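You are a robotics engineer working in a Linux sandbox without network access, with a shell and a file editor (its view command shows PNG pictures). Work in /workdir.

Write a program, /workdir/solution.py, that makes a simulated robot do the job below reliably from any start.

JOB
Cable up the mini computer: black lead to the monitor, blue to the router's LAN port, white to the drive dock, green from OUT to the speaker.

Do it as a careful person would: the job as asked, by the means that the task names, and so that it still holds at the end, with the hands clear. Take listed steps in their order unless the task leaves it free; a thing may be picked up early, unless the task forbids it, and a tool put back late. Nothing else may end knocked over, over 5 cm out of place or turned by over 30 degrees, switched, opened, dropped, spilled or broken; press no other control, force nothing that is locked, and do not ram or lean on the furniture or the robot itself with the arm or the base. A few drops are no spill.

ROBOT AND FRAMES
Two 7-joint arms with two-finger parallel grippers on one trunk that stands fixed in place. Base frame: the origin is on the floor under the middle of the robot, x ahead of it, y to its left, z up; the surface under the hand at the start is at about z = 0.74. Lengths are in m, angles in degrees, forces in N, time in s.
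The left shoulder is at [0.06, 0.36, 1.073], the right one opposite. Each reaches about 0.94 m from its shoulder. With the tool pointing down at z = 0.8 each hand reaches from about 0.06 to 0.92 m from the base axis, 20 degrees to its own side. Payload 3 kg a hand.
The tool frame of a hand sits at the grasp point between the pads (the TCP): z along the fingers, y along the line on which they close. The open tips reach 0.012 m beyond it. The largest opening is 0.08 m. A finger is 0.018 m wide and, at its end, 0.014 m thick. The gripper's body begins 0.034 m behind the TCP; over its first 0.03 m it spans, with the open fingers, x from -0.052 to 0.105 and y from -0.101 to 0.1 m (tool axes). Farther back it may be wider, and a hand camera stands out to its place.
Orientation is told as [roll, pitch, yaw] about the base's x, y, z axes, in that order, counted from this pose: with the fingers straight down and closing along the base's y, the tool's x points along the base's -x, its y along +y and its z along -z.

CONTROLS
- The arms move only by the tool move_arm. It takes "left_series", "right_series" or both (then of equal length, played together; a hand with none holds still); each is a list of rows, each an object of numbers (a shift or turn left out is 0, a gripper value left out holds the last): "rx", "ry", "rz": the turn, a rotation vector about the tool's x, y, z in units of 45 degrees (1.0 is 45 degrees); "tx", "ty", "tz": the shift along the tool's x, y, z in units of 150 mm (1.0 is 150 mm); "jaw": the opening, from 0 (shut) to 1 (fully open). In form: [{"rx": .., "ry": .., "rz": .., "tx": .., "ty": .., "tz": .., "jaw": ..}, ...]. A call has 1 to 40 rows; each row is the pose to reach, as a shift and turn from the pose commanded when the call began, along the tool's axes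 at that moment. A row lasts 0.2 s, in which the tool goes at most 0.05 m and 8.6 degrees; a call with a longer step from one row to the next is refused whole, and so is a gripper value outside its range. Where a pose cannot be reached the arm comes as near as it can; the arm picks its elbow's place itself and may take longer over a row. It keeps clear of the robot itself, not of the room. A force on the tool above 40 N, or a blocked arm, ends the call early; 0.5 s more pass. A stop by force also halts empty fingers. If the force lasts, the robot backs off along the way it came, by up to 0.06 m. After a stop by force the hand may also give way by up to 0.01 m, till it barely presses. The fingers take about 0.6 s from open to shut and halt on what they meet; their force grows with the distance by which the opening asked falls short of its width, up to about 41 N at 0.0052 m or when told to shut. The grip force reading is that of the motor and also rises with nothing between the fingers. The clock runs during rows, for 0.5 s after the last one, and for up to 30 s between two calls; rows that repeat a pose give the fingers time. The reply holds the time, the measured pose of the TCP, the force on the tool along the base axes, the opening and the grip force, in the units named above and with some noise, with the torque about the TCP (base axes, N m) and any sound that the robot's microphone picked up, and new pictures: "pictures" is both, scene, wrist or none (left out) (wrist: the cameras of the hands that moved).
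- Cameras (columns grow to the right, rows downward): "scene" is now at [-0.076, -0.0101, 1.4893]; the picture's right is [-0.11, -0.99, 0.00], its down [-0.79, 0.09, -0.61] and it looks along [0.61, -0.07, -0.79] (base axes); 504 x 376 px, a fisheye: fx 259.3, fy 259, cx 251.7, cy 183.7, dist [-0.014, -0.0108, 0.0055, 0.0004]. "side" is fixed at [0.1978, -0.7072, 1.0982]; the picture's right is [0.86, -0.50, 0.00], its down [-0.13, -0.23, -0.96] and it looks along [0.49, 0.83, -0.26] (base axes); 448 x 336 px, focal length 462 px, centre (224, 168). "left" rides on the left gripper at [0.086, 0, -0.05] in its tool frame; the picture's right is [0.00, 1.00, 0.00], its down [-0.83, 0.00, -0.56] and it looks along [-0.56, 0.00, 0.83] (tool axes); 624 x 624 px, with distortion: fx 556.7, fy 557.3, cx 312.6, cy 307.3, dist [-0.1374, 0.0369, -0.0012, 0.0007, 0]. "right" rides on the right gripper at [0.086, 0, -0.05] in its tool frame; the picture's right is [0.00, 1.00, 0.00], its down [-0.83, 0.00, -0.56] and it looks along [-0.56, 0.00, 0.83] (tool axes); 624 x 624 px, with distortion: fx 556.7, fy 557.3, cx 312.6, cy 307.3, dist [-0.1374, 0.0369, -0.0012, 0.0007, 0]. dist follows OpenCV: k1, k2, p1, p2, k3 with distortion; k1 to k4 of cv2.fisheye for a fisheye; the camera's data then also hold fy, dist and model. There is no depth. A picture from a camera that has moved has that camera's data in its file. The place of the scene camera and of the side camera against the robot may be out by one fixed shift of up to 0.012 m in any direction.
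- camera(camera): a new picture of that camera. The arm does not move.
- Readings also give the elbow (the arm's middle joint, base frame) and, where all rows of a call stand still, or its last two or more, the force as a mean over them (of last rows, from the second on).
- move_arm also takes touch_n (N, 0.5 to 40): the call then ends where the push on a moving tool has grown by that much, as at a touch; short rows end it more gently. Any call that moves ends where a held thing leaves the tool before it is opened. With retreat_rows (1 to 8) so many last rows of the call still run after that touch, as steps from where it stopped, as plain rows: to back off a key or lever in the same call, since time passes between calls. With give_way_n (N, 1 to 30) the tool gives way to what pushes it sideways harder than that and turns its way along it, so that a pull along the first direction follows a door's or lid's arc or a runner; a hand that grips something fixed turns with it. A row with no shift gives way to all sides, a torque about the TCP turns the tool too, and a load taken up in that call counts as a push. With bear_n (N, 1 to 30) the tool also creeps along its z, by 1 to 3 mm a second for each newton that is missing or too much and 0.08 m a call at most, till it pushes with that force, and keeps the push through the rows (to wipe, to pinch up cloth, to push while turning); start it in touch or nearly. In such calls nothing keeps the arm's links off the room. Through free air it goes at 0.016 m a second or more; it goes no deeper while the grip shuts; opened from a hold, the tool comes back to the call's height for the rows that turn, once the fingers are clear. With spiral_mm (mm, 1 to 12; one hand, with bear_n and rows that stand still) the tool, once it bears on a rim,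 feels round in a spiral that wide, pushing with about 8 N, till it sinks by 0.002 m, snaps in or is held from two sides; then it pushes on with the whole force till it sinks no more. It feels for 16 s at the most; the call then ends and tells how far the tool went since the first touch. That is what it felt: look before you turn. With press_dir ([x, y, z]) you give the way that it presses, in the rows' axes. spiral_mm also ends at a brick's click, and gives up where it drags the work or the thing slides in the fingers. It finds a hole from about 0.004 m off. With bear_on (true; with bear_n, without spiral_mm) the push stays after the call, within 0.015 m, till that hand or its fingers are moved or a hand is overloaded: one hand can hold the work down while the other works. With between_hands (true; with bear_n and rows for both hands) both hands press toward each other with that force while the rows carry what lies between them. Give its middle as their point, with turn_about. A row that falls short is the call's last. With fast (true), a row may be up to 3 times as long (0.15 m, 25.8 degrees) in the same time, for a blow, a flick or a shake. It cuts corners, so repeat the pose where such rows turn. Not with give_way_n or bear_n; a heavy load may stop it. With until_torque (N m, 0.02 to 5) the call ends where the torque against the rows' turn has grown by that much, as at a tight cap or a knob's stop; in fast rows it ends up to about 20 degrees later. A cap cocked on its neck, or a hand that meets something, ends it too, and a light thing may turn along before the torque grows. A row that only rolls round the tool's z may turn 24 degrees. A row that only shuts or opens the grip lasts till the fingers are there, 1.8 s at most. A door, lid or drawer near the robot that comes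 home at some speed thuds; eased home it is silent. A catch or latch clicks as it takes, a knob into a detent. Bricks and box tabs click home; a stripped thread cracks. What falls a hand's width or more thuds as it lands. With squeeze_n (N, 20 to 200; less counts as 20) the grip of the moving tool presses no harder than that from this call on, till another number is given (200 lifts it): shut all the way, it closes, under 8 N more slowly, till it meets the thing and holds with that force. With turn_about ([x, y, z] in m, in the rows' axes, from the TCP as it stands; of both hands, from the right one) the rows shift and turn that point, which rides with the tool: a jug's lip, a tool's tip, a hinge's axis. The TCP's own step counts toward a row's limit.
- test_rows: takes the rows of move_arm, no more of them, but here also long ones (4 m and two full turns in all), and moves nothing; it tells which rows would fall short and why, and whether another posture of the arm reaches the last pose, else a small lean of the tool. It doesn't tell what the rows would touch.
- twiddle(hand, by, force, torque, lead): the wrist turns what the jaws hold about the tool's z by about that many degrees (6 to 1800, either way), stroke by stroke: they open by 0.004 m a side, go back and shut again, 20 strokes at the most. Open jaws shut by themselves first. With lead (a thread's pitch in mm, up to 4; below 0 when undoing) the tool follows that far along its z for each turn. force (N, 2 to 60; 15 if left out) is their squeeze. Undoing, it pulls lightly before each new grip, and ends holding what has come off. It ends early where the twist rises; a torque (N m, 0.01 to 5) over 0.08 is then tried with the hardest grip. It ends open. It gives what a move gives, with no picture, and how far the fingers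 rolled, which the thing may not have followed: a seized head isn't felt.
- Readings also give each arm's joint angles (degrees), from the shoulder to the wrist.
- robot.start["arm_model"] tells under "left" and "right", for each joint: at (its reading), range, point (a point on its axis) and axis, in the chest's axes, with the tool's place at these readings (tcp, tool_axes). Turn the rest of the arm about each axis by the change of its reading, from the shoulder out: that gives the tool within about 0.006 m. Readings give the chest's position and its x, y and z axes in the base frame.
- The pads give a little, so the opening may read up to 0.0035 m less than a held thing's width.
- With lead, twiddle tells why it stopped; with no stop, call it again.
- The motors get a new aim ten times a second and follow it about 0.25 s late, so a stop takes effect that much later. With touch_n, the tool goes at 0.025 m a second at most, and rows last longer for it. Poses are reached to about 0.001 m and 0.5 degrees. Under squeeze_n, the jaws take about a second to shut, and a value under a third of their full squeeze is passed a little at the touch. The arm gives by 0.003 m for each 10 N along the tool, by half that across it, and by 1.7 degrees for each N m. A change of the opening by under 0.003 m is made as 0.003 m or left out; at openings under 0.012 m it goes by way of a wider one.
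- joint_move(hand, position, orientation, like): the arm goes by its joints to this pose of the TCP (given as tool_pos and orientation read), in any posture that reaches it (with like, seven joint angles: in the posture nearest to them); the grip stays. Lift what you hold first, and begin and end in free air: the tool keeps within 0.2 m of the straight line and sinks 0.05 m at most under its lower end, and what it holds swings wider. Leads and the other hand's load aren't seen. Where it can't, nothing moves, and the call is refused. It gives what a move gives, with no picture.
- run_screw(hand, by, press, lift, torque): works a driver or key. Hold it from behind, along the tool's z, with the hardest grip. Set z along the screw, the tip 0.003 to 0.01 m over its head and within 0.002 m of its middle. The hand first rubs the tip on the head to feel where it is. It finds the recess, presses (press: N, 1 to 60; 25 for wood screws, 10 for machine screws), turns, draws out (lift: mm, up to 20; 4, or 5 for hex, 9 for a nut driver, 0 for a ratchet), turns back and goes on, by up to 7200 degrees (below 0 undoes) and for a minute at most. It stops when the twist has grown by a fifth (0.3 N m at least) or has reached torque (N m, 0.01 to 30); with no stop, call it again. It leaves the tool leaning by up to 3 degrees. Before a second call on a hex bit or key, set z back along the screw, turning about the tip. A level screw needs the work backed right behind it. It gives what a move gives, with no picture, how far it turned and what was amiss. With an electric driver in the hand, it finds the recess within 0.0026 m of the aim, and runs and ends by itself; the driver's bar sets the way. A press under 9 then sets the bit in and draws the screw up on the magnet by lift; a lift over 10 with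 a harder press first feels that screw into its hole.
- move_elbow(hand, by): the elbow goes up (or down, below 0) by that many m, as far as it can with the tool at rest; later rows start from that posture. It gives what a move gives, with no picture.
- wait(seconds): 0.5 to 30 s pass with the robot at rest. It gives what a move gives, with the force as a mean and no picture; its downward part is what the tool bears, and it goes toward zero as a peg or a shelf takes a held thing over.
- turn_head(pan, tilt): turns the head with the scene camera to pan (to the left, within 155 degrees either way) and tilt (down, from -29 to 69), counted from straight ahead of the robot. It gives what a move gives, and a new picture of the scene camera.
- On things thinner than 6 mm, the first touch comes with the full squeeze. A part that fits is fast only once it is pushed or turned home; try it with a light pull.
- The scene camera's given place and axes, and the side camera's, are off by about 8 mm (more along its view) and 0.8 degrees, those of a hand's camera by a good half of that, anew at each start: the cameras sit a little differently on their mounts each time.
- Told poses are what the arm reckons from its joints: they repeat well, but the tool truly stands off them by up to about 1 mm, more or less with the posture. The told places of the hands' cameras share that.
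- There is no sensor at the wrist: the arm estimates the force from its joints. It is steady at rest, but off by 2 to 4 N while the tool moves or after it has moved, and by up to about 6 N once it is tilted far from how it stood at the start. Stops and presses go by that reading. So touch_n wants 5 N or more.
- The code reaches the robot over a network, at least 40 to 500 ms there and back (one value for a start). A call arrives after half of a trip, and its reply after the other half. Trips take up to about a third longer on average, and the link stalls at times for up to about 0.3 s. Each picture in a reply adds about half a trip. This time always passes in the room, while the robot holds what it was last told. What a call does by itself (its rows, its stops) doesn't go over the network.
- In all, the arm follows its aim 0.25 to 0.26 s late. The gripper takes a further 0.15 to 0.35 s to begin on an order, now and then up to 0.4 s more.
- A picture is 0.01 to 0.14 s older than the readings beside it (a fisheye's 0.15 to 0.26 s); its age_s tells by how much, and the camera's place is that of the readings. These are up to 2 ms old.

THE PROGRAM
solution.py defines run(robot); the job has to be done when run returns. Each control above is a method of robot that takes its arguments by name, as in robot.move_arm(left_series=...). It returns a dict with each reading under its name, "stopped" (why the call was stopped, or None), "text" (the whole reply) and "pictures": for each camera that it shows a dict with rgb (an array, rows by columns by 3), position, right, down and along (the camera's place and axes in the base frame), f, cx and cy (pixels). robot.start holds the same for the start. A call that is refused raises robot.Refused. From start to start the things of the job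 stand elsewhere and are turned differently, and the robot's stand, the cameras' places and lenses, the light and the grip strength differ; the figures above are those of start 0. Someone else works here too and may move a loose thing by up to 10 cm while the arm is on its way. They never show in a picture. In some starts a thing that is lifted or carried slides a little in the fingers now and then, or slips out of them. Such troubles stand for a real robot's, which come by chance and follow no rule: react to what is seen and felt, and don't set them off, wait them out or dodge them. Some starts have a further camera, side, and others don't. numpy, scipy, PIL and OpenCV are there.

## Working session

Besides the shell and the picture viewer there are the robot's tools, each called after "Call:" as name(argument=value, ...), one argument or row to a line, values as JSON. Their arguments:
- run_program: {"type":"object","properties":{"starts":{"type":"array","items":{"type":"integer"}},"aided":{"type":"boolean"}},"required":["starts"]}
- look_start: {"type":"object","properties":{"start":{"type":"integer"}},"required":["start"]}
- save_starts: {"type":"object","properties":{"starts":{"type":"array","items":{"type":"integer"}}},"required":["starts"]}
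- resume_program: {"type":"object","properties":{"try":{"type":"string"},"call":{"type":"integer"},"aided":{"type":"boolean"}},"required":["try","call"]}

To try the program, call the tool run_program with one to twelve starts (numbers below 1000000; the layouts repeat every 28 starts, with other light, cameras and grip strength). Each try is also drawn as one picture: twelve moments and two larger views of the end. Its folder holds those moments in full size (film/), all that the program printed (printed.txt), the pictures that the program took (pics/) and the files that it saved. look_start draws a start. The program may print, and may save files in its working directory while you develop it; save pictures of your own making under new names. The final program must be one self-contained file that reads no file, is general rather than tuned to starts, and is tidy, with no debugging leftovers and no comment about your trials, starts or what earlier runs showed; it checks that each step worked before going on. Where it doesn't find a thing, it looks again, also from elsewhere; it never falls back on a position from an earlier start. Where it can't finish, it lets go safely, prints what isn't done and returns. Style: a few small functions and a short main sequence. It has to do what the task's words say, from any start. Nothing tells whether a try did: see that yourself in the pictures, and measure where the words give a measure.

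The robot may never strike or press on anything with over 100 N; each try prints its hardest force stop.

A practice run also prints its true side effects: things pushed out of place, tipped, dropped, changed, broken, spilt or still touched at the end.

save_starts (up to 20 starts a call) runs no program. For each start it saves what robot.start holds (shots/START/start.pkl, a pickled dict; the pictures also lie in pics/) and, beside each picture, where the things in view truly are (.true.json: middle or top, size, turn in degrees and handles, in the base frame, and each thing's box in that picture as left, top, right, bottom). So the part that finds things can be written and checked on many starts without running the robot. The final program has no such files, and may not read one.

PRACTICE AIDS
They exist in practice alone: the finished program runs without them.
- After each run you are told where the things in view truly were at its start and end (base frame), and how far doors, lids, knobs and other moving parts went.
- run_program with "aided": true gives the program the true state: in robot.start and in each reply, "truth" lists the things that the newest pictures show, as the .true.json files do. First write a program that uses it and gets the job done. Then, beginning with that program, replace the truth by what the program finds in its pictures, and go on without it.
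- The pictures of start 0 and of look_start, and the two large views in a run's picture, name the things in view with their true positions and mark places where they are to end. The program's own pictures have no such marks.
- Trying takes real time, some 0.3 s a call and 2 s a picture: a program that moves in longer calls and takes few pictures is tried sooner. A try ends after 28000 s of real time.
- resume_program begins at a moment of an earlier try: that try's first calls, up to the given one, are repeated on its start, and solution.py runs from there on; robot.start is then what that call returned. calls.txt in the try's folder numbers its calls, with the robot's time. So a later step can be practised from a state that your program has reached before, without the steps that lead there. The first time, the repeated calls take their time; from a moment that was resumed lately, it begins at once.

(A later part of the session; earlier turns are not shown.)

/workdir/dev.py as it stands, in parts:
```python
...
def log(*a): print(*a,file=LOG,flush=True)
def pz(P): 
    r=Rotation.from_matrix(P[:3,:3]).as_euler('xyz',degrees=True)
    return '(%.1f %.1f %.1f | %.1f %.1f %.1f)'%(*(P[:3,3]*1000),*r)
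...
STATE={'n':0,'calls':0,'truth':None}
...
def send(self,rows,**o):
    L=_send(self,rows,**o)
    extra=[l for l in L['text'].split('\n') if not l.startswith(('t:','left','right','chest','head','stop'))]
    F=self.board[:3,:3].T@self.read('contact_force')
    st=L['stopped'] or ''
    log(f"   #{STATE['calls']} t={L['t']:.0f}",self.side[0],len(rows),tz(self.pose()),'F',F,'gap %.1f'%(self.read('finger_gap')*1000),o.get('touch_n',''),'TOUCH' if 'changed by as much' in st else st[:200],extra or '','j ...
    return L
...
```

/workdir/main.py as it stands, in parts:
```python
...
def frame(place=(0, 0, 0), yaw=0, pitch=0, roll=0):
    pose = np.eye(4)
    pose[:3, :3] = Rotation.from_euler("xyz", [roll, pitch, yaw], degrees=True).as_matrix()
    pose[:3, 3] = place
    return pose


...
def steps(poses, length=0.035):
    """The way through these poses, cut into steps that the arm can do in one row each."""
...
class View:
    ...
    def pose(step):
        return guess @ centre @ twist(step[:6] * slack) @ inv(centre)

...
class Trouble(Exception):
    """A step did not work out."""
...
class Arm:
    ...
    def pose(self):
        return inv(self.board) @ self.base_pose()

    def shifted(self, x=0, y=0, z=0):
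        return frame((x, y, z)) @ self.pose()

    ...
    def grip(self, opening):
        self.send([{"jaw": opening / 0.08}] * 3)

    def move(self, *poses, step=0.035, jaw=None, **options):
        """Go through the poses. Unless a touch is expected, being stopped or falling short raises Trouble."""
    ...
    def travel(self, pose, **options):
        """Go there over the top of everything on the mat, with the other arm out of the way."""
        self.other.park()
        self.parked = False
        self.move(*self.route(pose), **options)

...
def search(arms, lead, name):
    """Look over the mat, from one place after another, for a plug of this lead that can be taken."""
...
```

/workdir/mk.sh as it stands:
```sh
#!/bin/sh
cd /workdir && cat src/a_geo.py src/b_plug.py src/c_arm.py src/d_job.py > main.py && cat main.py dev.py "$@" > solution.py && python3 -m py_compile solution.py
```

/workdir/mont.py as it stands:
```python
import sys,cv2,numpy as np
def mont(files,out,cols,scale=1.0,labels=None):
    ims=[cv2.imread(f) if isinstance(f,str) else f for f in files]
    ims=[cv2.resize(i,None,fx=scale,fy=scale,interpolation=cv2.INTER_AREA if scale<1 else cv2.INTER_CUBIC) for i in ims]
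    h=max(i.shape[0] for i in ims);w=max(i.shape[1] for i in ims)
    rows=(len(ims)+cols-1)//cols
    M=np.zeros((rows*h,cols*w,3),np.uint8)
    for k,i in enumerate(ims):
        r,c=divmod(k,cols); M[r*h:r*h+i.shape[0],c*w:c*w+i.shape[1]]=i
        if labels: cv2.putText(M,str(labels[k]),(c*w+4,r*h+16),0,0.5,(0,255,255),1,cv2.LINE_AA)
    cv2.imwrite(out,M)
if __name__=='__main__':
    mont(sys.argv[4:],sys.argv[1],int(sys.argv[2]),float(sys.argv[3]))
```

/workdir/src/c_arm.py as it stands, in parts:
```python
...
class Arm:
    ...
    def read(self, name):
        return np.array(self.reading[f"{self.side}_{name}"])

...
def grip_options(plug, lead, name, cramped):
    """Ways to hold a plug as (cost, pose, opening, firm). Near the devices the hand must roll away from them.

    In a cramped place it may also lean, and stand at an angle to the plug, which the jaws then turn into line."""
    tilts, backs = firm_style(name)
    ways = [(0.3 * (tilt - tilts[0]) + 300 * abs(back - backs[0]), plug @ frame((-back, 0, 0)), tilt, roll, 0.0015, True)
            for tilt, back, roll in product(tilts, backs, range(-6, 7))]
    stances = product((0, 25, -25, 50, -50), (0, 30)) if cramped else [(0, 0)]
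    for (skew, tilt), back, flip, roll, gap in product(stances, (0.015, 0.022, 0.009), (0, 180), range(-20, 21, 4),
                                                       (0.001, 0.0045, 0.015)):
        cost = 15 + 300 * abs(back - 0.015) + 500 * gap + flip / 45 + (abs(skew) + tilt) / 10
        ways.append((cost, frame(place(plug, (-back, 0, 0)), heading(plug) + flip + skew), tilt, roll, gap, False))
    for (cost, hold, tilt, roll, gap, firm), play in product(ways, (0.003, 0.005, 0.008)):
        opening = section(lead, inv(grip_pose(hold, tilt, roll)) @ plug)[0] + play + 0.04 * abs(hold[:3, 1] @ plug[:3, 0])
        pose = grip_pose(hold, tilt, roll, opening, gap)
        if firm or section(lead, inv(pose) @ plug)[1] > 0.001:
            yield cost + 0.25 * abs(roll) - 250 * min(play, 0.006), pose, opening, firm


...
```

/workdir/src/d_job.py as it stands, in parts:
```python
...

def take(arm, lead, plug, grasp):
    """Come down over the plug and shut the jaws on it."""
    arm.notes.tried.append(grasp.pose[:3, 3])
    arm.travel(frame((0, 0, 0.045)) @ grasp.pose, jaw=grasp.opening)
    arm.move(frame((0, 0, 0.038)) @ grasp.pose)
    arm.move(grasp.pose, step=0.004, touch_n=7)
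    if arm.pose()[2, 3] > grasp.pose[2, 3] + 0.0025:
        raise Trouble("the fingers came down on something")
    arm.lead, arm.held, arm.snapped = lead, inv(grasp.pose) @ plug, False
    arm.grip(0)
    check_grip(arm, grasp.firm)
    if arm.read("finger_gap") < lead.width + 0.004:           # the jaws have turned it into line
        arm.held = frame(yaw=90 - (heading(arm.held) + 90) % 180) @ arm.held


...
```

```bash
cd /workdir && sed -n '/insert left router LAN/,/connect blue computer/p' runs/016_start18/log.txt | cut -c1-330; sed -n '/insert left computer NET/,/see_seated/p' runs/016_start2/log.txt | cut -c1-330;  python3 mont.py v/a.png 4 1 $(ls runs/016_start18/hand_*.jpg | sed -n 3,4p) $(ls runs/016_start2/hand_*.jpg | sed -n 3,4p)
```

```text
> insert left router LAN
   #116 t=218 l 14 (-115.4 69.2 53.5 | 0.2 -15.2 -0.2) F [ 0.5 -0.5 -0.4] gap 14.3    j [ 37 -22 110  -8]
   #117 t=220 l 5 (-105.1 140.8 55.7 | -0.2 -14.9 0.2) F [ 1.   0.3 -0.4] gap 14.3    j [ 28 -19 110 -15]
   #118 t=221 l 3 (-85.1 170.3 78.3 | -0.0 -27.7 0.1) F [ 0.  -1.2 -1. ] gap 14.3    j [ 18  -9 112 -25]
   #120 t=223 l 4 (-84.8 109.2 78.2 | 0.1 -28.1 -0.5) F [0.8 1.1 0. ] gap 14.3    j [ 29 -15 111 -21]
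  = see_socket ('router LAN', '(2.2 0.1 -0.8 | 0.0 0.0 0.0)')
   #122 t=225 l 4 (-103.1 140.8 49.4 | -0.1 -15.2 0.5) F [ 0.6 -0.9 -0.5] gap 14.3    j [ 30 -21 109 -17]
   #123 t=227 l 6 (-118.4 141.1 50.3 | 0.2 15.2 0.0) F [ 1.   0.8 -1.8] gap 14.3    j [ 27 -25  86  -7]
  fit hand #124 change (-1.6 -0.7 0.5 | 2.0 0.4 -0.3) score 0.81 (first 0.81 of 1)
  = see_in_hand (15.9 -0.7 -12.5 | 1.9 15.4 -0.3)
   #125 t=230 l 9 (-43.3 140.8 40.5 | -2.3 -15.4 0.7) F [ 0.6 -0.9 -0.1] gap 14.0    j [ 25 -20  93 -17]
   #126 t=232 l 2 (-35.7 140.4 41.7 | -1.8 -15.2 0.6) F [ 1.4 -0.1 -0.3] gap 14.0    j [ 25 -20  91 -16]
   #127 t=233 l 2 (-31.4 140.8 40.9 | -2.3 -15.4 0.7) F [ 1.4 -0.6 -0.6] gap 14.0    j [ 25 -20  90 -16]
   #128 t=236 l 20 (-26.1 141.1 41.0 | -1.7 -15.1 0.5) F [-2.9 -2.4  0.1] gap 14.0 28 TOUCH  j [ 25 -20  88 -15]
   #129 t=245 l 3 (-23.8 139.6 42.2 | -2.2 -13.0 3.0) F [ 1.  -1.7 -1.5] gap 14.0  stopped in row 3 (left hand): it sank and bears again, or is held from two sides; the commanded pose is now the measured one ['the left tool went since the first touch: [0.0019, -0.0016, 0.0014]'] j [ 25 -21  86 -11]
   #130 t=246 l 3 (-25.1 139.7 42.0 | -2.4 -13.3 3.0) F [ 7.6 -0.8 -2.8] gap 14.0 15   j [ 25 -21  87 -11]
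   #131 t=248 l 2 (-24.7 139.6 42.1 | -2.3 -13.1 3.0) F [ 3.3 -1.2 -0.9] gap 14.0    j [ 25 -21  86 -11]
  = push_home (True, 'NO-SNAP', '(-8.6 -0.7 0.4 | -0.3 2.2 2.2)')
   #132 t=249 l 3 (-25.7 139.6 42.3 | -2.8 -13.2 3.2) F [ 1.7 -0.4 -0.5] gap 18.2    j [ 24 -20  87 -11]
   #133 t=251 l 5 (-45.8 140.0 93.8 | -2.7 -13.3 3.1) F [1.3 0.2 0.5] gap 18.2    j [ 27 -22  95 -11]
   #134 t=254 l 9 (-49.0 147.3 197.4 | 0.2 9.9 -0.2) F [ 0.4 -0.2  0.5] gap 30.1    j [ 23 -27  67  -5]
  fit seat #135 change (-5.0 0.5 -0.3 | -0.5 0.2 2.5) score 1.00 (first 0.74 of 6)
  = see_seated ('(-5.0 0.5 -0.3 | -0.5 0.2 2.5)', 'TRUE tip 7.3 of 12.0 (router face 1.1)')
> push_again blue router LAN
> take left blue
   #136 t=257 l 10 (-25.7 139.8 86.3 | -0.6 -14.8 2.6) F [ 2.1 -0.  -0.1] gap 23.1    j [ 27 -23  90  -9]
   #137 t=258 l 2 (-24.5 139.4 79.1 | -0.7 -14.8 2.6) F [ 2.9 -0.1 -0.1] gap 23.1    j [ 26 -22  90  -9]
   #138 t=261 l 11 (-24.7 139.8 42.1 | -0.2 -14.6 2.4) F [ 1.4 -0.7 -0.3] gap 23.1 7   j [ 25 -21  88  -9]
   #139 t=263 l 3 (-24.8 139.8 42.2 | -0.2 -14.6 2.4) F [ 1.2 -0.8 -0.1] gap 14.0    j [ 25 -21  88  -9]
   #140 t=266 l 13 (-18.4 139.6 42.3 | 0.0 -14.1 2.1) F [-4.7  0.   2.1] gap 14.0 28 TOUCH ['heard: snap'] j [ 25 -21  85  -8]
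   #141 t=268 l 3 (-19.7 139.8 41.9 | -0.4 -14.8 2.5) F [ 3.9 -1.5 -0.3] gap 14.0 15   j [ 25 -21  86  -9]
   #142 t=269 l 2 (-19.7 139.7 41.9 | -0.3 -14.7 2.6) F [ 0.3 -0.6 -0.2] gap 14.0    j [ 25 -21  86  -8]
  = push_home (True, 'SNAP', '(0.3 0.6 0.1 | -0.3 0.3 2.5)')
   #143 t=271 l 3 (-19.1 140.3 42.0 | -0.3 -14.7 2.6) F [ 0.1  0.  -0.4] gap 18.2    j [ 25 -21  86  -8]
   #144 t=273 l 5 (-40.1 139.7 92.9 | -0.3 -14.8 2.6) F [0.9 0.2 0.6] gap 18.2    j [ 27 -23  94  -8]
   #145 t=275 l 10 (-48.7 147.3 197.2 | 0.2 10.0 -0.1) F [ 0.5 -0.4 -1. ] gap 30.1    j [ 22 -26  67  -5]
  fit seat #146 change (-0.4 0.4 -0.2 | -0.3 0.2 1.7) score 1.00 (first 1.00 of 6)
  = see_seated ('(-0.4 0.4 -0.2 | -0.3 0.2 1.7)', 'TRUE tip 12.3 of 12.0 (router face 1.1)')
> connect blue computer NET
> insert left computer NET
   #134 t=208 l 13 (-115.7 69.1 55.7 | -6.0 -15.1 1.4) F [ 0.2 -1.1 -1.5] gap 14.4    j [ 37 -15 116  -7]
   #135 t=209 l 3 (-105.8 33.2 58.3 | -6.4 -15.0 1.6) F [ 1.2 -0.3 -0.8] gap 14.4    j [ 40 -16 112  -2]
   #136 t=210 l 4 (-84.9 62.3 78.3 | -0.2 -27.9 0.2) F [ 0.8 -0.8  0.5] gap 14.4    j [ 45 -22 116   0]
   #138 t=212 l 4 (-85.1 1.4 77.5 | 0.3 -28.1 0.0) F [ 1.   0.2 -0.5] gap 14.4    j [ 55 -28 110   8]
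  = see_socket ('computer NET', '(-0.2 0.1 0.9 | 0.0 0.0 0.0)')
   #140 t=214 l 4 (-106.3 33.8 53.6 | -6.4 -15.0 1.7) F [ 1.  -0.6 -1. ] gap 14.2    j [ 40 -16 112  -3]
   #141 t=215 l 6 (-117.5 33.9 52.3 | -5.2 15.4 1.5) F [-1.  -0.2 -0.9] gap 14.2    j [ 35 -18  90   4]
  fit hand #142 change (-0.5 0.2 0.1 | -2.1 0.7 -0.2) score 0.88 (first 0.88 of 1)
  = see_in_hand (16.9 0.2 -15.4 | 3.8 15.7 -0.1)
   #143 t=218 l 9 (-47.3 32.5 44.7 | -3.9 -15.9 1.0) F [ 0.5  0.2 -0.1] gap 14.0    j [ 39 -19  98   1]
   #144 t=219 l 2 (-40.0 32.3 45.7 | -3.9 -15.8 1.0) F [ 0.2 -0.3 -0.5] gap 14.0    j [ 39 -19  96   2]
   #145 t=220 l 2 (-35.7 32.5 44.8 | -4.0 -15.3 1.5) F [ 0.9 -0.1 -0.4] gap 14.0    j [ 38 -19  95   2]
   #146 t=222 l 20 (-30.9 32.4 44.4 | -4.2 -15.2 1.8) F [-0.9 -0.4 -1. ] gap 14.0 28 TOUCH  j [ 38 -19  93   3]
   #147 t=230 l 3 (-19.4 31.6 46.5 | -0.3 -11.8 0.3) F [-2.1 -1.9 -0.5] gap 14.0  stopped in row 3 (left hand): it sank and bears again, or is held from two sides; the commanded pose is now the measured one ['the left tool went since the first touch: [0.0114, -0.001, 0.0017]', 'heard: snap'] j [ 39 -22  87   6]
   #148 t=231 l 3 (-19.7 31.5 46.4 | -0.3 -12.1 0.4) F [ 8.6 -2.9 -3.1] gap 14.0 15   j [ 39 -22  87   6]
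   #149 t=232 l 2 (-19.7 31.5 46.5 | -0.3 -11.9 0.4) F [ 3.7 -2.3 -1.2] gap 14.0    j [ 39 -22  87   6]
  = push_home (True, 'SNAP', '(0.3 -0.3 0.0 | 3.6 3.8 0.2)')
   #150 t=234 l 3 (-19.9 31.3 46.2 | -0.3 -11.9 0.4) F [ 0.9 -1.7 -0.5] gap 18.2    j [ 39 -22  87   6]
   #151 t=235 l 5 (-39.5 31.4 97.3 | -0.3 -12.0 0.4) F [ 0.2 -0.8 -0.3] gap 18.2    j [ 42 -24  94   7]
   #152 t=238 l 10 (-41.4 30.6 193.3 | 0.1 10.2 0.0) F [-1.1 -1.6 -1.4] gap 30.1    j [ 35 -24  68   9]
  fit seat #153 change (1.2 0.1 0.8 | -0.1 -0.1 0.6) score 0.95 (first 0.93 of 6)
  = see_seated ('(1.2 0.1 0.8 | -0.1 -0.1 0.6)', 'TRUE tip 12.8 of 12.0 (mini computer face 1.6)')
```

View /workdir/v/a.png

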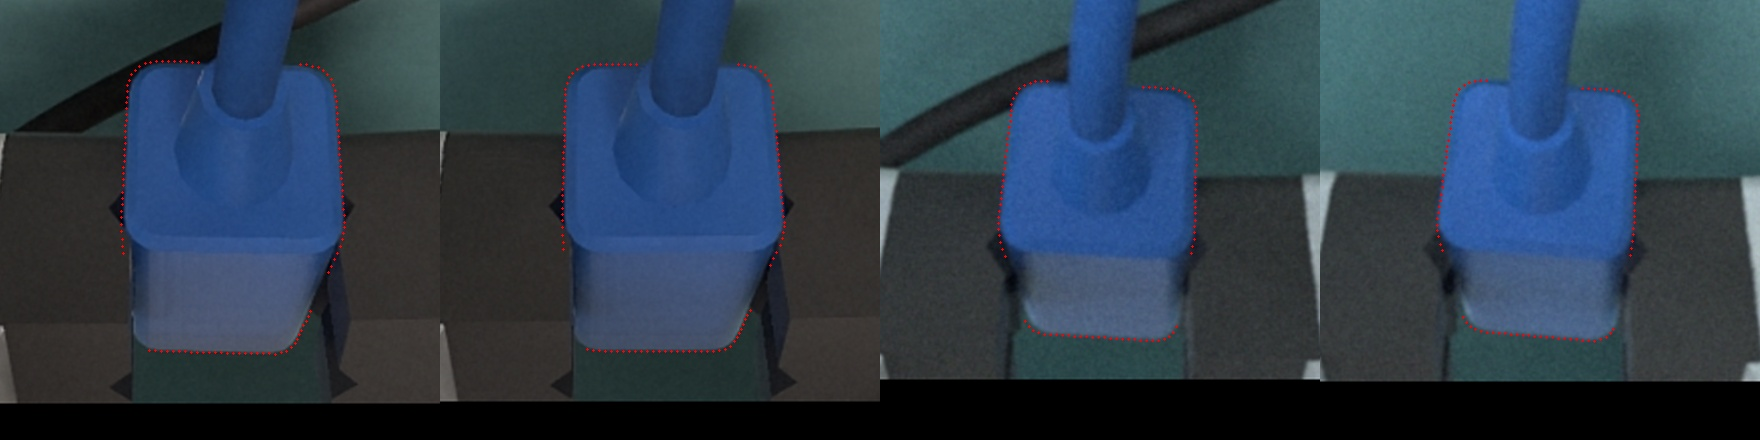

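```bash
cd /workdir && grep -B3 -A1 "> take left blue" runs/016_start2/log.txt | grep -v "^   #" | cut -c1-150; python3 - <<'EOF'
def sub(f,a,b):
    s=open(f).read(); assert s.count(a)==1,(f,a,s.count(a)); open(f,'w').write(s.replace(a,b))
C='src/c_arm.py'
sub(C,'''    ways = [(0.3 * (tilt - tilts[0]) + 300 * abs(back - backs[0]), plug @ frame((-back, 0, 0)), tilt, roll, 0.0015, True)
            for tilt, back, roll in product(tilts, backs, range(-6, 7))]
''','''    ways = []
    for tilt, back, roll, gap in product(tilts, backs, range(-6, 7), (0.0015, 0.0035) if lead.height > 0.013 else [0.0015]):
        cost = 0.3 * (tilt - tilts[0]) + 300 * abs(back - backs[0]) + 500 * (gap - 0.0015) + 0.15 * abs(roll)
        ways.append((cost, plug @ frame((-back, 0, 0)), tilt, roll, gap, True))
''')
EOF
./mk.sh
```

```text
  survey #98 blue(-134.9 85.4 7.3|0 0 -90) blue(-176.5 85.5 7.4|0 0 -90)
  = choose_grasp left firm cost 1.2 (-134.0 91.1 17.6 | -5.1 -14.9 -88.7) open 23.8 strain 0.77
> take left blue
--
  survey #128 blue(-179.1 83.3 7.5|0 0 -77)
  = choose_grasp left firm cost 1.7 (-179.3 89.2 18.0 | -6.1 -14.8 -75.9) open 24.0 strain 0.70
> take left blue
```

Call:
run_program(
  starts=[103,209,306,414,525,610],
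  aided=true,
)

```text
start 103: the program ran to its end; ended at 639 s after 321 calls; force stops 0; side effects: none; picture: runs/017_start103/film.png
truly, at the start (base frame, m): black lead middle [0.699, 0.277, 0.749]; black plug middle [0.717, 0.133, 0.752], turned 179.0 degrees; black plug middle [0.675, 0.133, 0.752], turned 179.0 degrees; blue lead middle [0.623, 0.278, 0.749]; blue plug middle [0.641, 0.132, 0.753], turned 179.0 degrees; blue plug middle [0.599, 0.132, 0.753], turned 179.0 degrees; white lead middle [0.616, -0.171, 0.748]; white plug middle [0.639, -0.027, 0.751], turned -1.0 degrees; white plug middle [0.597, -0.027, 0.751], turned -1.0 degrees; green lead middle [0.692, -0.172, 0.748]; green plug middle [0.715, -0.026, 0.751], turned -1.0 degrees; green plug middle [0.673, -0.025, 0.751], turned -1.0 degrees; speaker middle [0.821, -0.244, 0.821], turned -91.0 degrees; drive dock middle [0.823, -0.114, 0.807], turned -91.0 degrees; door lever middle [0.389, 0.622, 1.021], turned to -0.0 degrees (shut 0.0, open 40.0); teal job board middle [0.737, 0.052, 0.766], turned -91.0 degrees
truly, at the end (base frame, m): black lead middle [0.657, 0.242, 0.761]; black plug middle [0.766, 0.118, 0.78], turned -93.0 degrees; black plug middle [0.769, 0.363, 0.78], turned -89.0 degrees; blue lead middle [0.627, 0.156, 0.758]; blue plug middle [0.768, 0.192, 0.78], turned -91.0 degrees; blue plug middle [0.767, 0.084, 0.78], turned -92.0 degrees; white lead middle [0.628, -0.053, 0.759]; white plug middle [0.762, -0.114, 0.78], turned -91.0 degrees; white plug middle [0.764, 0.049, 0.78], turned -88.0 degrees; green lead middle [0.667, -0.115, 0.764]; green plug middle [0.767, 0.015, 0.78], turned -91.0 degrees; green plug middle [0.763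, -0.244, 0.78], turned -91.0 degrees; door lever middle [0.389, 0.622, 1.021], turned to -0.0 degrees (shut 0.0, open 40.0)
truly, parts that move: door lever turns from 0 (shut) to 40 (open) degrees: -0 at the start, -0 to -0 on the way, -0 at the end
Trying again, black lead to monitor: the fingers came down on something.
All four leads are plugged in at both ends.

start 209: the program ran to its end; ended at 693 s after 325 calls; force stops 0; side effects: none; picture: runs/017_start209/film.png
truly, at the start (base frame, m): black lead middle [0.725, 0.398, 0.749]; black plug middle [0.73, 0.252, 0.752], turned 174.0 degrees; black plug middle [0.688, 0.257, 0.752], turned 174.0 degrees; blue lead middle [0.649, 0.406, 0.749]; blue plug middle [0.654, 0.258, 0.753], turned 174.0 degrees; blue plug middle [0.613, 0.263, 0.753], turned 174.0 degrees; white lead middle [0.601, -0.041, 0.748]; white plug middle [0.637, 0.1, 0.751], turned -6.0 degrees; white plug middle [0.595, 0.105, 0.751], turned -6.0 degrees; green lead middle [0.676, -0.049, 0.748]; green plug middle [0.713, 0.095, 0.751], turned -6.0 degrees; green plug middle [0.671, 0.099, 0.751], turned -6.0 degrees; speaker middle [0.798, -0.133, 0.821], turned -96.0 degrees; drive dock middle [0.812, -0.004, 0.807], turned -96.0 degrees; door lever middle [0.389, 0.722, 1.021], turned to -0.0 degrees (shut 0.0, open 40.0); teal job board middle [0.742, 0.17, 0.766], turned -96.0 degrees
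truly, at the end (base frame, m): black lead middle [0.689, 0.368, 0.762]; black plug middle [0.778, 0.233, 0.78], turned -98.0 degrees; black plug middle [0.803, 0.477, 0.78], turned -93.0 degrees; blue lead middle [0.642, 0.282, 0.758]; blue plug middle [0.787, 0.307, 0.78], turned -96.0 degrees; blue plug middle [0.775, 0.199, 0.78], turned -97.0 degrees; white lead middle [0.624, 0.075, 0.759]; white plug middle [0.752, 0.003, 0.78], turned -95.0 degrees; white plug middle [0.769, 0.164, 0.78], turned -93.0 degrees; green lead middle [0.655, 0.011, 0.764]; green plug middle [0.768, 0.131, 0.78], turned -96.0 degrees; green plug middle [0.741, -0.127, 0.78], turned -96.0 degrees; door lever middle [0.389, 0.722, 1.021], turned to -0.0 degrees (shut 0.0, open 40.0)
truly, parts that move: door lever turns from 0 (shut) to 40 (open) degrees: -0 at the start, -0 to -0 on the way, -0 at the end
All four leads are plugged in at both ends.

start 306: the program ran to its end; ended at 585 s after 324 calls; force stops 0; side effects: none; picture: runs/017_start306/film.png
truly, at the start (base frame, m): black lead middle [0.657, 0.289, 0.749]; black plug middle [0.677, 0.145, 0.752], turned 180.0 degrees; black plug middle [0.635, 0.145, 0.752], turned 180.0 degrees; blue lead middle [0.581, 0.29, 0.749]; blue plug middle [0.601, 0.143, 0.753], turned 180.0 degrees; blue plug middle [0.559, 0.144, 0.753], turned 180.0 degrees; white lead middle [0.578, -0.16, 0.748]; white plug middle [0.6, -0.016, 0.751], turned 0.0 degrees; white plug middle [0.558, -0.015, 0.751], turned 0.0 degrees; green lead middle [0.654, -0.16, 0.748]; green plug middle [0.676, -0.014, 0.751], turned 0.0 degrees; green plug middle [0.634, -0.013, 0.751], turned 0.0 degrees; speaker middle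 [0.783, -0.231, 0.821], turned -90.0 degrees; drive dock middle [0.784, -0.101, 0.807], turned -90.0 degrees; door lever middle [0.389, 0.622, 1.021], turned to -0.0 degrees (shut 0.0, open 40.0); teal job board middle [0.697, 0.064, 0.766], turned -90.0 degrees
truly, at the end (base frame, m): black lead middle [0.625, 0.256, 0.762]; black plug middle [0.726, 0.13, 0.78], turned -92.0 degrees; black plug middle [0.728, 0.376, 0.78], turned -89.0 degrees; blue lead middle [0.587, 0.171, 0.758]; blue plug middle [0.728, 0.204, 0.78], turned -90.0 degrees; blue plug middle [0.728, 0.096, 0.78], turned -92.0 degrees; white lead middle [0.59, -0.041, 0.759]; white plug middle [0.724, -0.101, 0.78], turned -90.0 degrees; white plug middle [0.725, 0.062, 0.78], turned -89.0 degrees; green lead middle [0.627, -0.103, 0.764]; green plug middle [0.728, 0.028, 0.78], turned -90.0 degrees; green plug middle [0.725, -0.231, 0.78], turned -91.0 degrees; door lever middle [0.389, 0.622, 1.021], turned to -0.0 degrees (shut 0.0, open 40.0); small monitor middle [0.788, 0.376, 0.837], turned -90.0 degrees
truly, parts that move: door lever turns from 0 (shut) to 40 (open) degrees: -0 at the start, -0 to -0 on the way, -0 at the end
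All four leads are plugged in at both ends.

start 414: the program ran to its end; ended at 579 s after 325 calls; force stops 0; side effects: none; picture: runs/017_start414/film.png
truly, at the start (base frame, m): black lead middle [0.706, 0.333, 0.749]; black plug middle [0.733, 0.19, 0.752], turned -178.0 degrees; black plug middle [0.691, 0.188, 0.752], turned -178.0 degrees; blue lead middle [0.63, 0.33, 0.749]; blue plug middle [0.657, 0.185, 0.753], turned -178.0 degrees; blue plug middle [0.615, 0.183, 0.753], turned -178.0 degrees; white lead middle [0.648, -0.119, 0.748]; white plug middle [0.664, 0.026, 0.751], turned 2.0 degrees; white plug middle [0.622, 0.024, 0.751], turned 2.0 degrees; green lead middle [0.724, -0.116, 0.748]; green plug middle [0.739, 0.031, 0.751], turned 2.0 degrees; green plug middle [0.698, 0.03, 0.751], turned 2.0 degrees; door lever middle [0.389, 0.672, 1.021], turned to -0.0 degrees (shut 0.0, open 40.0)
truly, at the end (base frame, m): black lead middle [0.675, 0.298, 0.762]; black plug middle [0.783, 0.178, 0.78], turned -89.0 degrees; black plug middle [0.772, 0.422, 0.78], turned -85.0 degrees; blue lead middle [0.641, 0.204, 0.758]; blue plug middle [0.781, 0.251, 0.78], turned -88.0 degrees; blue plug middle [0.786, 0.144, 0.78], turned -89.0 degrees; white lead middle [0.654, 0.0, 0.759]; white plug middle [0.791, -0.054, 0.78], turned -87.0 degrees; white plug middle [0.785, 0.109, 0.78], turned -85.0 degrees; green lead middle [0.694, -0.06, 0.763]; green plug middle [0.788, 0.075, 0.78], turned -87.0 degrees; green plug middle [0.799, -0.183, 0.78], turned -88.0 degrees; door lever middle [0.389, 0.672, 1.021], turned to -0.0 degrees (shut 0.0, open 40.0)
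truly, parts that move: door lever turns from 0 (shut) to 40 (open) degrees: -0 at the start, -0 to -0 on the way, -0 at the end
All four leads are plugged in at both ends.

start 525: the program ran to its end; ended at 523 s after 312 calls; force stops 0; side effects: none; picture: runs/017_start525/film.png
truly, at the start (base frame, m): black lead middle [0.679, 0.3, 0.749]; black plug middle [0.707, 0.157, 0.752], turned -177.0 degrees; black plug middle [0.665, 0.155, 0.752], turned -177.0 degrees; blue lead middle [0.603, 0.296, 0.749]; blue plug middle [0.631, 0.151, 0.753], turned -177.0 degrees; blue plug middle [0.589, 0.149, 0.753], turned -177.0 degrees; white lead middle [0.625, -0.153, 0.748]; white plug middle [0.639, -0.008, 0.751], turned 3.0 degrees; white plug middle [0.597, -0.01, 0.751], turned 3.0 degrees; green lead middle [0.7, -0.149, 0.748]; green plug middle [0.714, -0.001, 0.751], turned 3.0 degrees; green plug middle [0.672, -0.004, 0.751], turned 3.0 degrees; speaker middle [0.834, -0.213, 0.821], turned -87.0 degrees; drive dock middle [0.828, -0.083, 0.807], turned -87.0 degrees; small monitor middle [0.804, 0.393, 0.837], turned -87.0 degrees; router middle [0.811, 0.244, 0.816], turned -87.0 degrees
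truly, at the end (base frame, m): black lead middle [0.639, 0.263, 0.761]; black plug middle [0.756, 0.145, 0.78], turned -89.0 degrees; black plug middle [0.743, 0.39, 0.78], turned -86.0 degrees; blue lead middle [0.615, 0.174, 0.758]; blue plug middle [0.754, 0.218, 0.78], turned -87.0 degrees; blue plug middle [0.76, 0.111, 0.78], turned -88.0 degrees; white lead middle [0.629, -0.034, 0.759]; white plug middle [0.767, -0.086, 0.78], turned -86.0 degrees; white plug middle [0.759, 0.076, 0.779], turned -83.0 degrees; green lead middle [0.671, -0.094, 0.763]; green plug middle [0.763, 0.043, 0.78], turned -87.0 degrees; green plug middle [0.776, -0.216, 0.78], turned -88.0 degrees; door lever middle [0.389, 0.622, 1.021], turned to -0.0 degrees (shut 0.0, open 40.0); small monitor middle [0.804, 0.393, 0.837], turned -87.0 degrees
truly, parts that move: door lever turns from 0 (shut) to 40 (open) degrees: -0 at the start, -0 to -0 on the way, -0 at the end
All four leads are plugged in at both ends.

start 610: the program ran to its end; ended at 539 s after 310 calls; force stops 0; side effects: none; picture: runs/017_start610/film.png
truly, at the start (base frame, m): black lead middle [0.706, 0.333, 0.749]; black plug middle [0.733, 0.19, 0.752], turned -178.0 degrees; black plug middle [0.691, 0.188, 0.752], turned -178.0 degrees; blue lead middle [0.63, 0.33, 0.749]; blue plug middle [0.657, 0.185, 0.753], turned -178.0 degrees; blue plug middle [0.615, 0.183, 0.753], turned -178.0 degrees; white lead middle [0.648, -0.119, 0.748]; white plug middle [0.664, 0.026, 0.751], turned 2.0 degrees; white plug middle [0.622, 0.024, 0.751], turned 2.0 degrees; green lead middle [0.724, -0.116, 0.748]; green plug middle [0.739, 0.031, 0.751], turned 2.0 degrees; green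 plug middle [0.698, 0.03, 0.751], turned 2.0 degrees; speaker middle [0.857, -0.181, 0.821], turned -88.0 degrees; drive dock middle [0.852, -0.051, 0.807], turned -88.0 degrees; door lever middle [0.389, 0.672, 1.021], turned to -0.0 degrees (shut 0.0, open 40.0); teal job board middle [0.757, 0.11, 0.766], turned -88.0 degrees
truly, at the end (base frame, m): black lead middle [0.667, 0.295, 0.761]; black plug middle [0.783, 0.177, 0.78], turned -89.0 degrees; black plug middle [0.772, 0.423, 0.78], turned -86.0 degrees; blue lead middle [0.641, 0.208, 0.758]; blue plug middle [0.781, 0.251, 0.78], turned -87.0 degrees; blue plug middle [0.786, 0.144, 0.78], turned -90.0 degrees; white lead middle [0.654, 0.0, 0.759]; white plug middle [0.791, -0.054, 0.78], turned -86.0 degrees; white plug middle [0.784, 0.109, 0.78], turned -86.0 degrees; green lead middle [0.694, -0.06, 0.763]; green plug middle [0.789, 0.075, 0.78], turned -88.0 degrees; green plug middle [0.799, -0.183, 0.78], turned -88.0 degrees; door lever middle [0.389, 0.672, 1.021], turned to -0.0 degrees (shut 0.0, open 40.0)
truly, parts that move: door lever turns from 0 (shut) to 40 (open) degrees: -0 at the start, -0 to -0 on the way, -0 at the end
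All four leads are plugged in at both ends.
```

```bash
cd /workdir; cat > brief.py <<'EOF'
import sys,re
for r in sys.argv[1:]:
    L=open(r+'/log.txt').read().split('\n'); out=[]; cur=None; seen=[]
    for l in L:
        if l.startswith('> insert'): cur=l.split(); out.append('\n  %s %-14s'%(cur[2][0],' '.join(cur[3:])))
        elif 'fit hand' in l:
            m=re.search(r'#(\d+) change \((.*?)\) score (\S+) \(first \S+ of (\d+)',l); out.append(' #%s[%s]%s%s'%(m[1],m[2],m[3],'*' if m[4]!='1' else ''))
        elif 'stopped in row' in l and 'sank' in l or 'felt round' in l: out.append(' spiral')
        elif '= push_home' in l: out.append(' '+('SNAP' if "'SNAP" in l else 'nosnap')+('' if 'True' in l else '-loose'))
        elif l.startswith('> shift'): out.append(' +shift')
        elif l.startswith('> push_again'): out.append('\n    AGAIN')
        elif l.startswith('!!'): out.append('\n    '+l[:140])
        elif '= see_seated' in l:
            m=re.search(r'\(\'?\(?(-?[\d.]+) ',l); t=re.search(r'tip (\S+) of (\S+)',l)
            seen.append((m[1] if m else 'None')+('/%.0f'%(float(t[1])-float(t[2])) if t else ''))
        elif l.startswith('END'): out.append('\n  '+l)
        elif 'adjust_camera' in l: out.append(' cal '+l.split(',')[-1].strip(') '))
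        if re.search('heard: (?!snap)',l): out.append(' <%s %s>'%(l.split()[0],re.search('heard: ([a-z, ]+)',l)[1]))
    print('==',r,''.join(out),'last seen',*seen[-8:])
EOF
python3 brief.py runs/017_*
```

```text
== runs/017_start103  cal 31 cal 37
    !! take #40 the fingers came down on something
  l monitor        #63[-0.3 -0.7 -0.1 | 0.7 -0.2 0.1]0.76 SNAP
  l computer VIDEO #93[1.0 -1.6 0.7 | 2.3 -1.6 -1.8]0.74* SNAP
  l router LAN     #124[-0.9 -0.7 0.7 | 0.2 -2.7 0.0]0.83 SNAP
  l computer NET   #155[-1.4 -0.6 0.2 | -0.5 0.3 -0.0]0.85 SNAP
  r drive dock     #187[-0.8 0.1 -0.3 | -0.7 -0.2 0.1]1.00 SNAP
  r computer USB   #217[-0.3 0.1 -0.2 | 0.9 0.0 0.1]1.00 SNAP
  r speaker        #247[0.7 -0.0 0.0 | -3.2 -1.0 -0.0]0.98 SNAP +shift
  r computer OUT   #292[-1.6 -0.0 0.5 | 0.3 0.7 -0.1]0.98 SNAP
  END real 817 s last seen 1.6/1 1.1/0 0.3/-0 -0.0/0 -0.1/0 -1.1/-1 1.3/0 -0.6/-0
== runs/017_start209  cal 28 cal 34
  l monitor        #50[2.3 0.3 -1.0 | 2.2 0.0 0.2]0.87 SNAP +shift
  l computer VIDEO #95[0.4 -0.1 -0.5 | 1.7 -0.6 0.1]0.81 SNAP
  l router LAN     #126[-0.5 0.1 0.3 | -0.6 -1.3 0.2]0.95 SNAP
  l computer NET   #156[-1.4 0.0 0.3 | -0.0 0.8 0.1]0.93 SNAP
  r drive dock     #188[0.1 0.3 -0.4 | -0.2 -0.5 0.3]1.00 SNAP
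  l computer USB   #219[0.1 0.1 0.6 | 1.8 -0.4 0.2]0.99 SNAP
  r speaker        #250[0.7 0.3 0.3 | -1.7 -0.1 0.1]0.88 spiral SNAP +shift
  l computer OUT   #296[-0.7 0.2 0.3 | -0.7 0.9 0.1]0.97 SNAP
  END real 892 s last seen 2.0/-0 0.8/1 0.2/0 -0.2/-0 -1.7/-0 -0.8/-1 -0.3/0 -0.7/-1
== runs/017_start306  cal 35 cal 41
  l monitor        #51[1.6 1.3 -2.2 | 3.1 3.3 1.0]0.67* SNAP +shift
  l computer VIDEO #95[0.6 0.5 0.2 | 0.8 -0.6 -0.2]0.75 SNAP
  l router LAN     #126[-1.8 0.8 0.8 | 0.2 -0.2 -0.1]0.77 SNAP
  l computer NET   #157[-1.0 0.9 0.9 | -0.3 -2.7 0.1]0.88 SNAP
  r drive dock     #189[-0.9 1.1 -0.4 | -0.1 -1.7 0.1]1.00 SNAP
  r computer USB   #219[0.1 1.1 -0.0 | -0.4 -0.1 0.2]1.00 SNAP
  r speaker        #249[0.2 0.8 -0.5 | -1.4 -0.3 -0.2]0.87 SNAP +shift
  l computer OUT   #295[-1.5 0.8 0.5 | 0.4 0.0 -0.1]0.84 spiral SNAP
  END real 796 s last seen 2.9/1 1.7/1 0.8/1 0.8/1 -0.0/1 -0.8/0 0.7/-0 0.2/1
== runs/017_start414  cal 37 cal 41
  l monitor        #51[1.3 0.4 -0.6 | 2.8 -0.2 0.1]0.84 SNAP +shift
  l computer VIDEO #95[0.7 0.3 -0.9 | 1.3 -0.2 -0.0]0.89 SNAP
  l router LAN     #126[-1.2 0.3 0.6 | -0.2 -2.1 -0.1]0.95 SNAP
  l computer NET   #156[-0.4 0.4 0.8 | 0.6 0.8 0.1]0.92 SNAP
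  r drive dock     #188[-0.1 0.3 -0.1 | 0.8 -0.4 -0.0]1.00 SNAP
  r computer USB   #218[0.4 0.2 0.1 | 0.0 -0.2 -0.1]0.99 spiral SNAP
  r speaker        #251[0.4 0.3 0.3 | -0.5 -0.3 -0.0]0.99 SNAP +shift
  l computer OUT   #297[-0.9 0.4 1.2 | -1.9 -1.8 0.1]1.00 SNAP
  END real 806 s last seen 0.9/-0 0.7/1 -0.3/0 0.4/1 -1.1/-0 -0.1/-0 0.0/-0 -1.3/-1
== runs/017_start525  cal 37 cal 41
  l monitor        #51[-0.3 0.2 -0.5 | 3.5 0.6 -0.1]0.88 SNAP
  l computer VIDEO #81[-0.3 -0.0 -0.2 | 0.8 -0.0 0.2]0.90 SNAP
  l router LAN     #112[-0.8 0.2 0.2 | -0.2 -1.6 -0.0]0.91 SNAP
  l computer NET   #142[-1.5 0.2 0.3 | -0.1 0.7 0.0]0.94 SNAP
  r drive dock     #174[-0.9 0.2 -0.1 | 0.5 -0.2 -0.0]1.00 SNAP
  r computer USB   #204[-1.1 0.1 -0.4 | 0.2 -0.0 -0.0]1.00 SNAP
  r speaker        #236[-0.2 0.0 -0.7 | -2.2 -0.2 -0.1]1.00 SNAP +shift
  l computer OUT   #282[-1.7 0.2 0.4 | -0.4 1.1 0.1]1.00 SNAP
  END real 728 s last seen -0.5/-0 0.7/0 -0.4/1 0.9/1 0.0/1 -0.2/-0 2.0/0 -0.3/-0
== runs/017_start610  cal 35 cal 39
  l monitor        #51[0.3 -0.1 -0.0 | 3.9 -1.0 -0.3]0.86 SNAP
  l computer VIDEO #81[-0.6 -0.2 0.1 | 1.8 -0.6 -0.0]0.83 SNAP
  l router LAN     #112[-1.5 -0.1 0.6 | 0.4 0.1 -0.2]0.84 SNAP
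  l computer NET   #142[-0.9 -0.0 1.0 | 0.1 -2.2 0.0]0.89 SNAP
  r drive dock     #174[-0.7 0.4 0.1 | -0.1 -0.6 0.0]1.00 SNAP
  r computer USB   #204[-0.1 0.5 1.0 | 2.3 -3.5 0.1]1.00 SNAP
  r speaker        #236[0.6 0.5 0.0 | -0.3 -0.3 0.1]0.82 SNAP +shift
  l computer OUT   #282[-0.4 -0.1 0.4 | -1.3 -1.6 -0.0]0.95 SNAP
  END real 761 s last seen 1.4/1 0.5/1 0.2/0 -0.3/1 -1.3/0 -0.8/-1 0.3/-0 0.7/-0
```

```bash
cd /workdir && sed -n '/> connect black monitor/,/> insert left monitor/p' runs/017_start103/log.txt | cut -c1-170 | head -50
```

```text
> connect black monitor
   #31 t=53 l 6 (-205.5 79.1 264.7 | -0.1 5.0 -0.3) F [-0.3  0.4  0. ] gap 29.7    j [ -6  31 117  25]
  elbow [ -6.   9.  31. 117.  -3.  60.  25.] -> [ 17.   8.   7. 117.   1.  60.  22.] None
  survey #33 black(-58.5 86.1 6.0|-0 -0 -91) black(-100.8 85.8 6.0|0 -0 -90)
  = choose_grasp left loose cost 18.8 (-61.2 86.1 18.4 | 12.0 0.0 -90.7) open 26.3 strain 0.82
  = choose_grasp left firm cost 1.9 (-101.6 91.8 17.4 | 4.1 -15.0 -90.7) open 28.5 strain 0.78
   #34 t=59 l 9 (-117.7 89.2 113.3 | -0.1 0.1 -14.6) F [-0.2  0.1  0.1] gap 29.7    j [ 18   2 108   6]
   #36 t=64 l 14 (-101.9 110.6 102.6 | 0.0 -8.1 -89.5) F [ 1.6 -0.2  0.6] gap 29.7    j [ -3  21 108 -71]
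  survey #37 blue(-134.4 85.6 7.0|0 0 -90) black(-58.0 84.8 6.0|-0 0 -91) black(-100.5 85.0 6.0|-0 0 -90)
  = choose_grasp left firm cost 13.9 (-101.5 91.1 17.6 | 5.2 -14.9 -91.4) open 23.6 strain 0.78
> take left black
   #38 t=68 l 6 (-101.6 91.5 62.9 | 5.1 -14.7 -91.6) F [-1.6 -0.5  1.4] gap 23.8    j [ -6  24 110 -76]
   #39 t=70 l 2 (-101.2 91.2 55.2 | 5.2 -14.7 -91.1) F [-0.5 -1.1  0.2] gap 23.8    j [ -5  23 110 -75]
   #40 t=72 l 11 (-101.7 90.5 29.9 | 5.4 -15.0 -91.6) F [ 0.2  0.6 -0.2] gap 23.8 7 TOUCH  j [ -5  23 109 -76]
!! take #40 the fingers came down on something
> recover left
   #41 t=74 l 5 (-118.2 96.8 81.6 | 5.5 -15.0 -91.6) F [ 0.9  0.9 -0.4] gap 23.8    j [ -8  26 115 -76]
   #42 t=79 l 17 (-296.9 285.5 354.6 | -0.3 0.2 0.6) F [-0.2  1.9 -1.8] gap 23.8    j [-17  18 138  -4]
> recover right
   #43 t=82 l 10 (-205.8 78.7 263.9 | 0.4 5.1 -0.0) F [-1.3  1.9  2.1] gap 29.7    j [ -8  33 117  26]
  elbow [ -8.   9.  33. 117.  -4.  60.  26.] -> [ 21.   8.   2. 117.   2.  60.  22.] None
  survey #45 black(-58.4 85.9 6.0|-0 -0 -90) black(-100.3 85.8 6.0|0 -0 -90)
  = choose_grasp left loose cost 18.8 (-61.0 85.9 18.4 | 12.0 -0.0 -90.2) open 26.3 strain 0.82
  = choose_grasp left firm cost 3.0 (-101.4 95.0 17.8 | 5.2 -14.9 -91.1) open 28.6 strain 0.78
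   #46 t=89 l 9 (-116.9 89.7 112.6 | 0.3 0.0 -15.0) F [-0.1  0.2  1.5] gap 29.7    j [ 18   2 108   6]
   #48 t=93 l 14 (-101.7 111.0 103.2 | -0.3 -8.1 -89.6) F [-0.8 -0.2 -0.2] gap 29.7    j [ -4  21 107 -71]
  survey #49 blue(-134.3 85.6 7.0|0 0 -90) black(-100.5 85.0 6.0|-0 0 -90) black(-58.3 84.7 6.5|-1 2 -89)
  = choose_grasp left firm cost 15.2 (-101.3 88.0 17.2 | 4.1 -14.9 -91.2) open 23.5 strain 0.79
> take left black
   #50 t=98 l 6 (-101.3 88.0 61.6 | 4.3 -14.7 -90.9) F [ 0.1  0.3 -0.2] gap 23.8    j [ -6  24 110 -75]
   #51 t=100 l 2 (-101.4 88.0 55.4 | 4.2 -15.2 -91.4) F [-1.4  1.1  0.6] gap 23.8    j [ -5  23 109 -77]
   #52 t=103 l 11 (-101.2 87.3 17.0 | 4.2 -14.7 -91.4) F [1.2 0.2 1.5] gap 23.8 7   j [ -3  21 107 -76]
   #53 t=105 l 3 (-101.2 87.4 17.1 | 4.2 -14.7 -91.4) F [0.7 1.2 0.9] gap 19.1    j [ -3  21 107 -76]
   #54 t=106 l 4 (-115.6 87.7 46.5 | 4.2 -14.7 -91.4) F [ 0.4  1.8 -1.5] gap 19.1    j [ -4  23 112 -76]
> insert left monitor
> connect black monitor
   #303 t=599 r 17 (-288.3 -476.1 353.0 | 0.1 -0.1 0.8) F [1.  0.9 0.3] gap 30.0    j [ 22 -28 138   3]
   #304 t=602 l 12 (-43.7 310.8 197.3 | -0.1 10.2 -0.0) F [-0.1  0.4 -0.6] gap 30.0    j [ 12 -16  85  -6]
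  fit seat #305 change (1.6 0.1 0.3 | -0.2 -0.2 1.4) score 0.56 (first 0.56 of 5)
  = see_seated ('(1.6 0.1 0.3 | -0.2 -0.2 1.4)', 'TRUE tip 9.5 of 8.5 (small monitor face 1.6)')
> connect black computer VIDEO
   #306 t=606 l 13 (-42.6 64.4 197.5 | -0.0 9.7 0.1) F [-0.6 -0.2 -1.3] gap 30.0    j [ 26 -10  71  14]
  fit seat #307 change (1.1 0.6 -0.9 | 0.1 0.7 -1.8) score 0.92 (first 0.92 of 5)
  = see_seated ('(1.1 0.6 -0.9 | 0.1 0.7 -1.8)', 'TRUE tip 8.9 of 8.5 (mini computer face 1.4)')
> connect blue router LAN
   #308 t=610 l 8 (-43.0 138.8 197.1 | 0.1 10.0 -0.0) F [-0.2  1.2 -0.3] gap 30.0    j [ 21 -11  78   8]
  fit seat #309 change (0.3 0.8 0.0 | -0.0 0.1 0.3) score 1.00 (first 1.00 of 6)
  = see_seated ('(0.3 0.8 0.0 | -0.0 0.1 0.3)', 'TRUE tip 11.7 of 12.0 (router face 1.9)')
> connect blue computer NET
   #310 t=613 l 9 (-42.4 30.6 197.6 | 0.1 10.0 -0.0) F [-0.8  0.6  0.3] gap 30.0    j [27 -9 65 17]
```

```bash
cd /workdir && python3 - <<'EOF'
def sub(f,a,b):
    s=open(f).read(); assert s.count(a)==1,(f,a,s.count(a)); open(f,'w').write(s.replace(a,b))
D='src/d_job.py'
sub(D,'''def take(arm, lead, plug, grasp):
    """Come down over the plug and shut the jaws on it."""
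    arm.notes.tried.append(grasp.pose[:3, 3])
    arm.travel(frame((0, 0, 0.045)) @ grasp.pose, jaw=grasp.opening)
    arm.move(frame((0, 0, 0.038)) @ grasp.pose)
    arm.move(grasp.pose, step=0.004, touch_n=7)
    if arm.pose()[2, 3] > grasp.pose[2, 3] + 0.0025:
        raise Trouble("the fingers came down on something")
''','''def lower_fingers(arm, pose):
    """Come down gently to this pose; where a finger lands on something, try a little to either side."""
    height = 0.038
    for aside in (0, 0.0014, -0.0014):
        goal = pose @ frame((0, aside, 0))
        arm.move(frame((0, 0, height)) @ goal)
        arm.move(goal, step=0.004, touch_n=7)
        short = arm.pose()[2, 3] - goal[2, 3]
        if short < 0.0025:
            return
        height = short + 0.004
        arm.move(arm.shifted(z=0.004))
    raise Trouble("the fingers came down on something")


def take(arm, lead, plug, grasp):
    """Come down over the plug and shut the jaws on it."""
    arm.notes.tried.append(grasp.pose[:3, 3])
    arm.travel(frame((0, 0, 0.045)) @ grasp.pose, jaw=grasp.opening)
    lower_fingers(arm, grasp.pose)
''')
EOF
cat > x4.py <<'EOF'


# ================================================================ stress test: artificial drops and slides
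RNG=None
FAULTS={'left':4}
_carry=carry
def carry(arm,*poses):
    global RNG
    if RNG is None: RNG=np.random.default_rng(int(abs(arm.robot.start['left_tool_pos'][0]*1e4+arm.robot.start['pictures']['left']['f']*1e3)))
    u=RNG.random()
    if FAULTS['left']>0 and u<0.06:
        FAULTS['left']-=1
        path=steps([arm.pose(),*[p@inv(arm.held) for p in poses]],0.022); k=RNG.integers(1,len(path)+1)
        if k>1: arm.move(*path[1:k],step=0.03)
        log('!! FAULT drop',arm.lead.name,f"#{STATE['calls']}",'plug',pz(arm.pose()@arm.held))
        arm.grip(arm.lead.width+0.006); arm.send([{}]*3); arm.grip(0)
    elif FAULTS['left']>0 and u<0.08:
        FAULTS['left']-=1
        d=RNG.normal(size=3)*(0.002,0.002,5)
        log('!! FAULT slide',arm.lead.name,f"#{STATE['calls']}",d*(1000,1000,1))
        arm.held=frame((d[0],0,d[1]+0.008),pitch=d[2])@frame((0,0,-0.008))@arm.held
    _carry(arm,*poses)
EOF
./mk.sh x4.py
```

```text
(no output)
```

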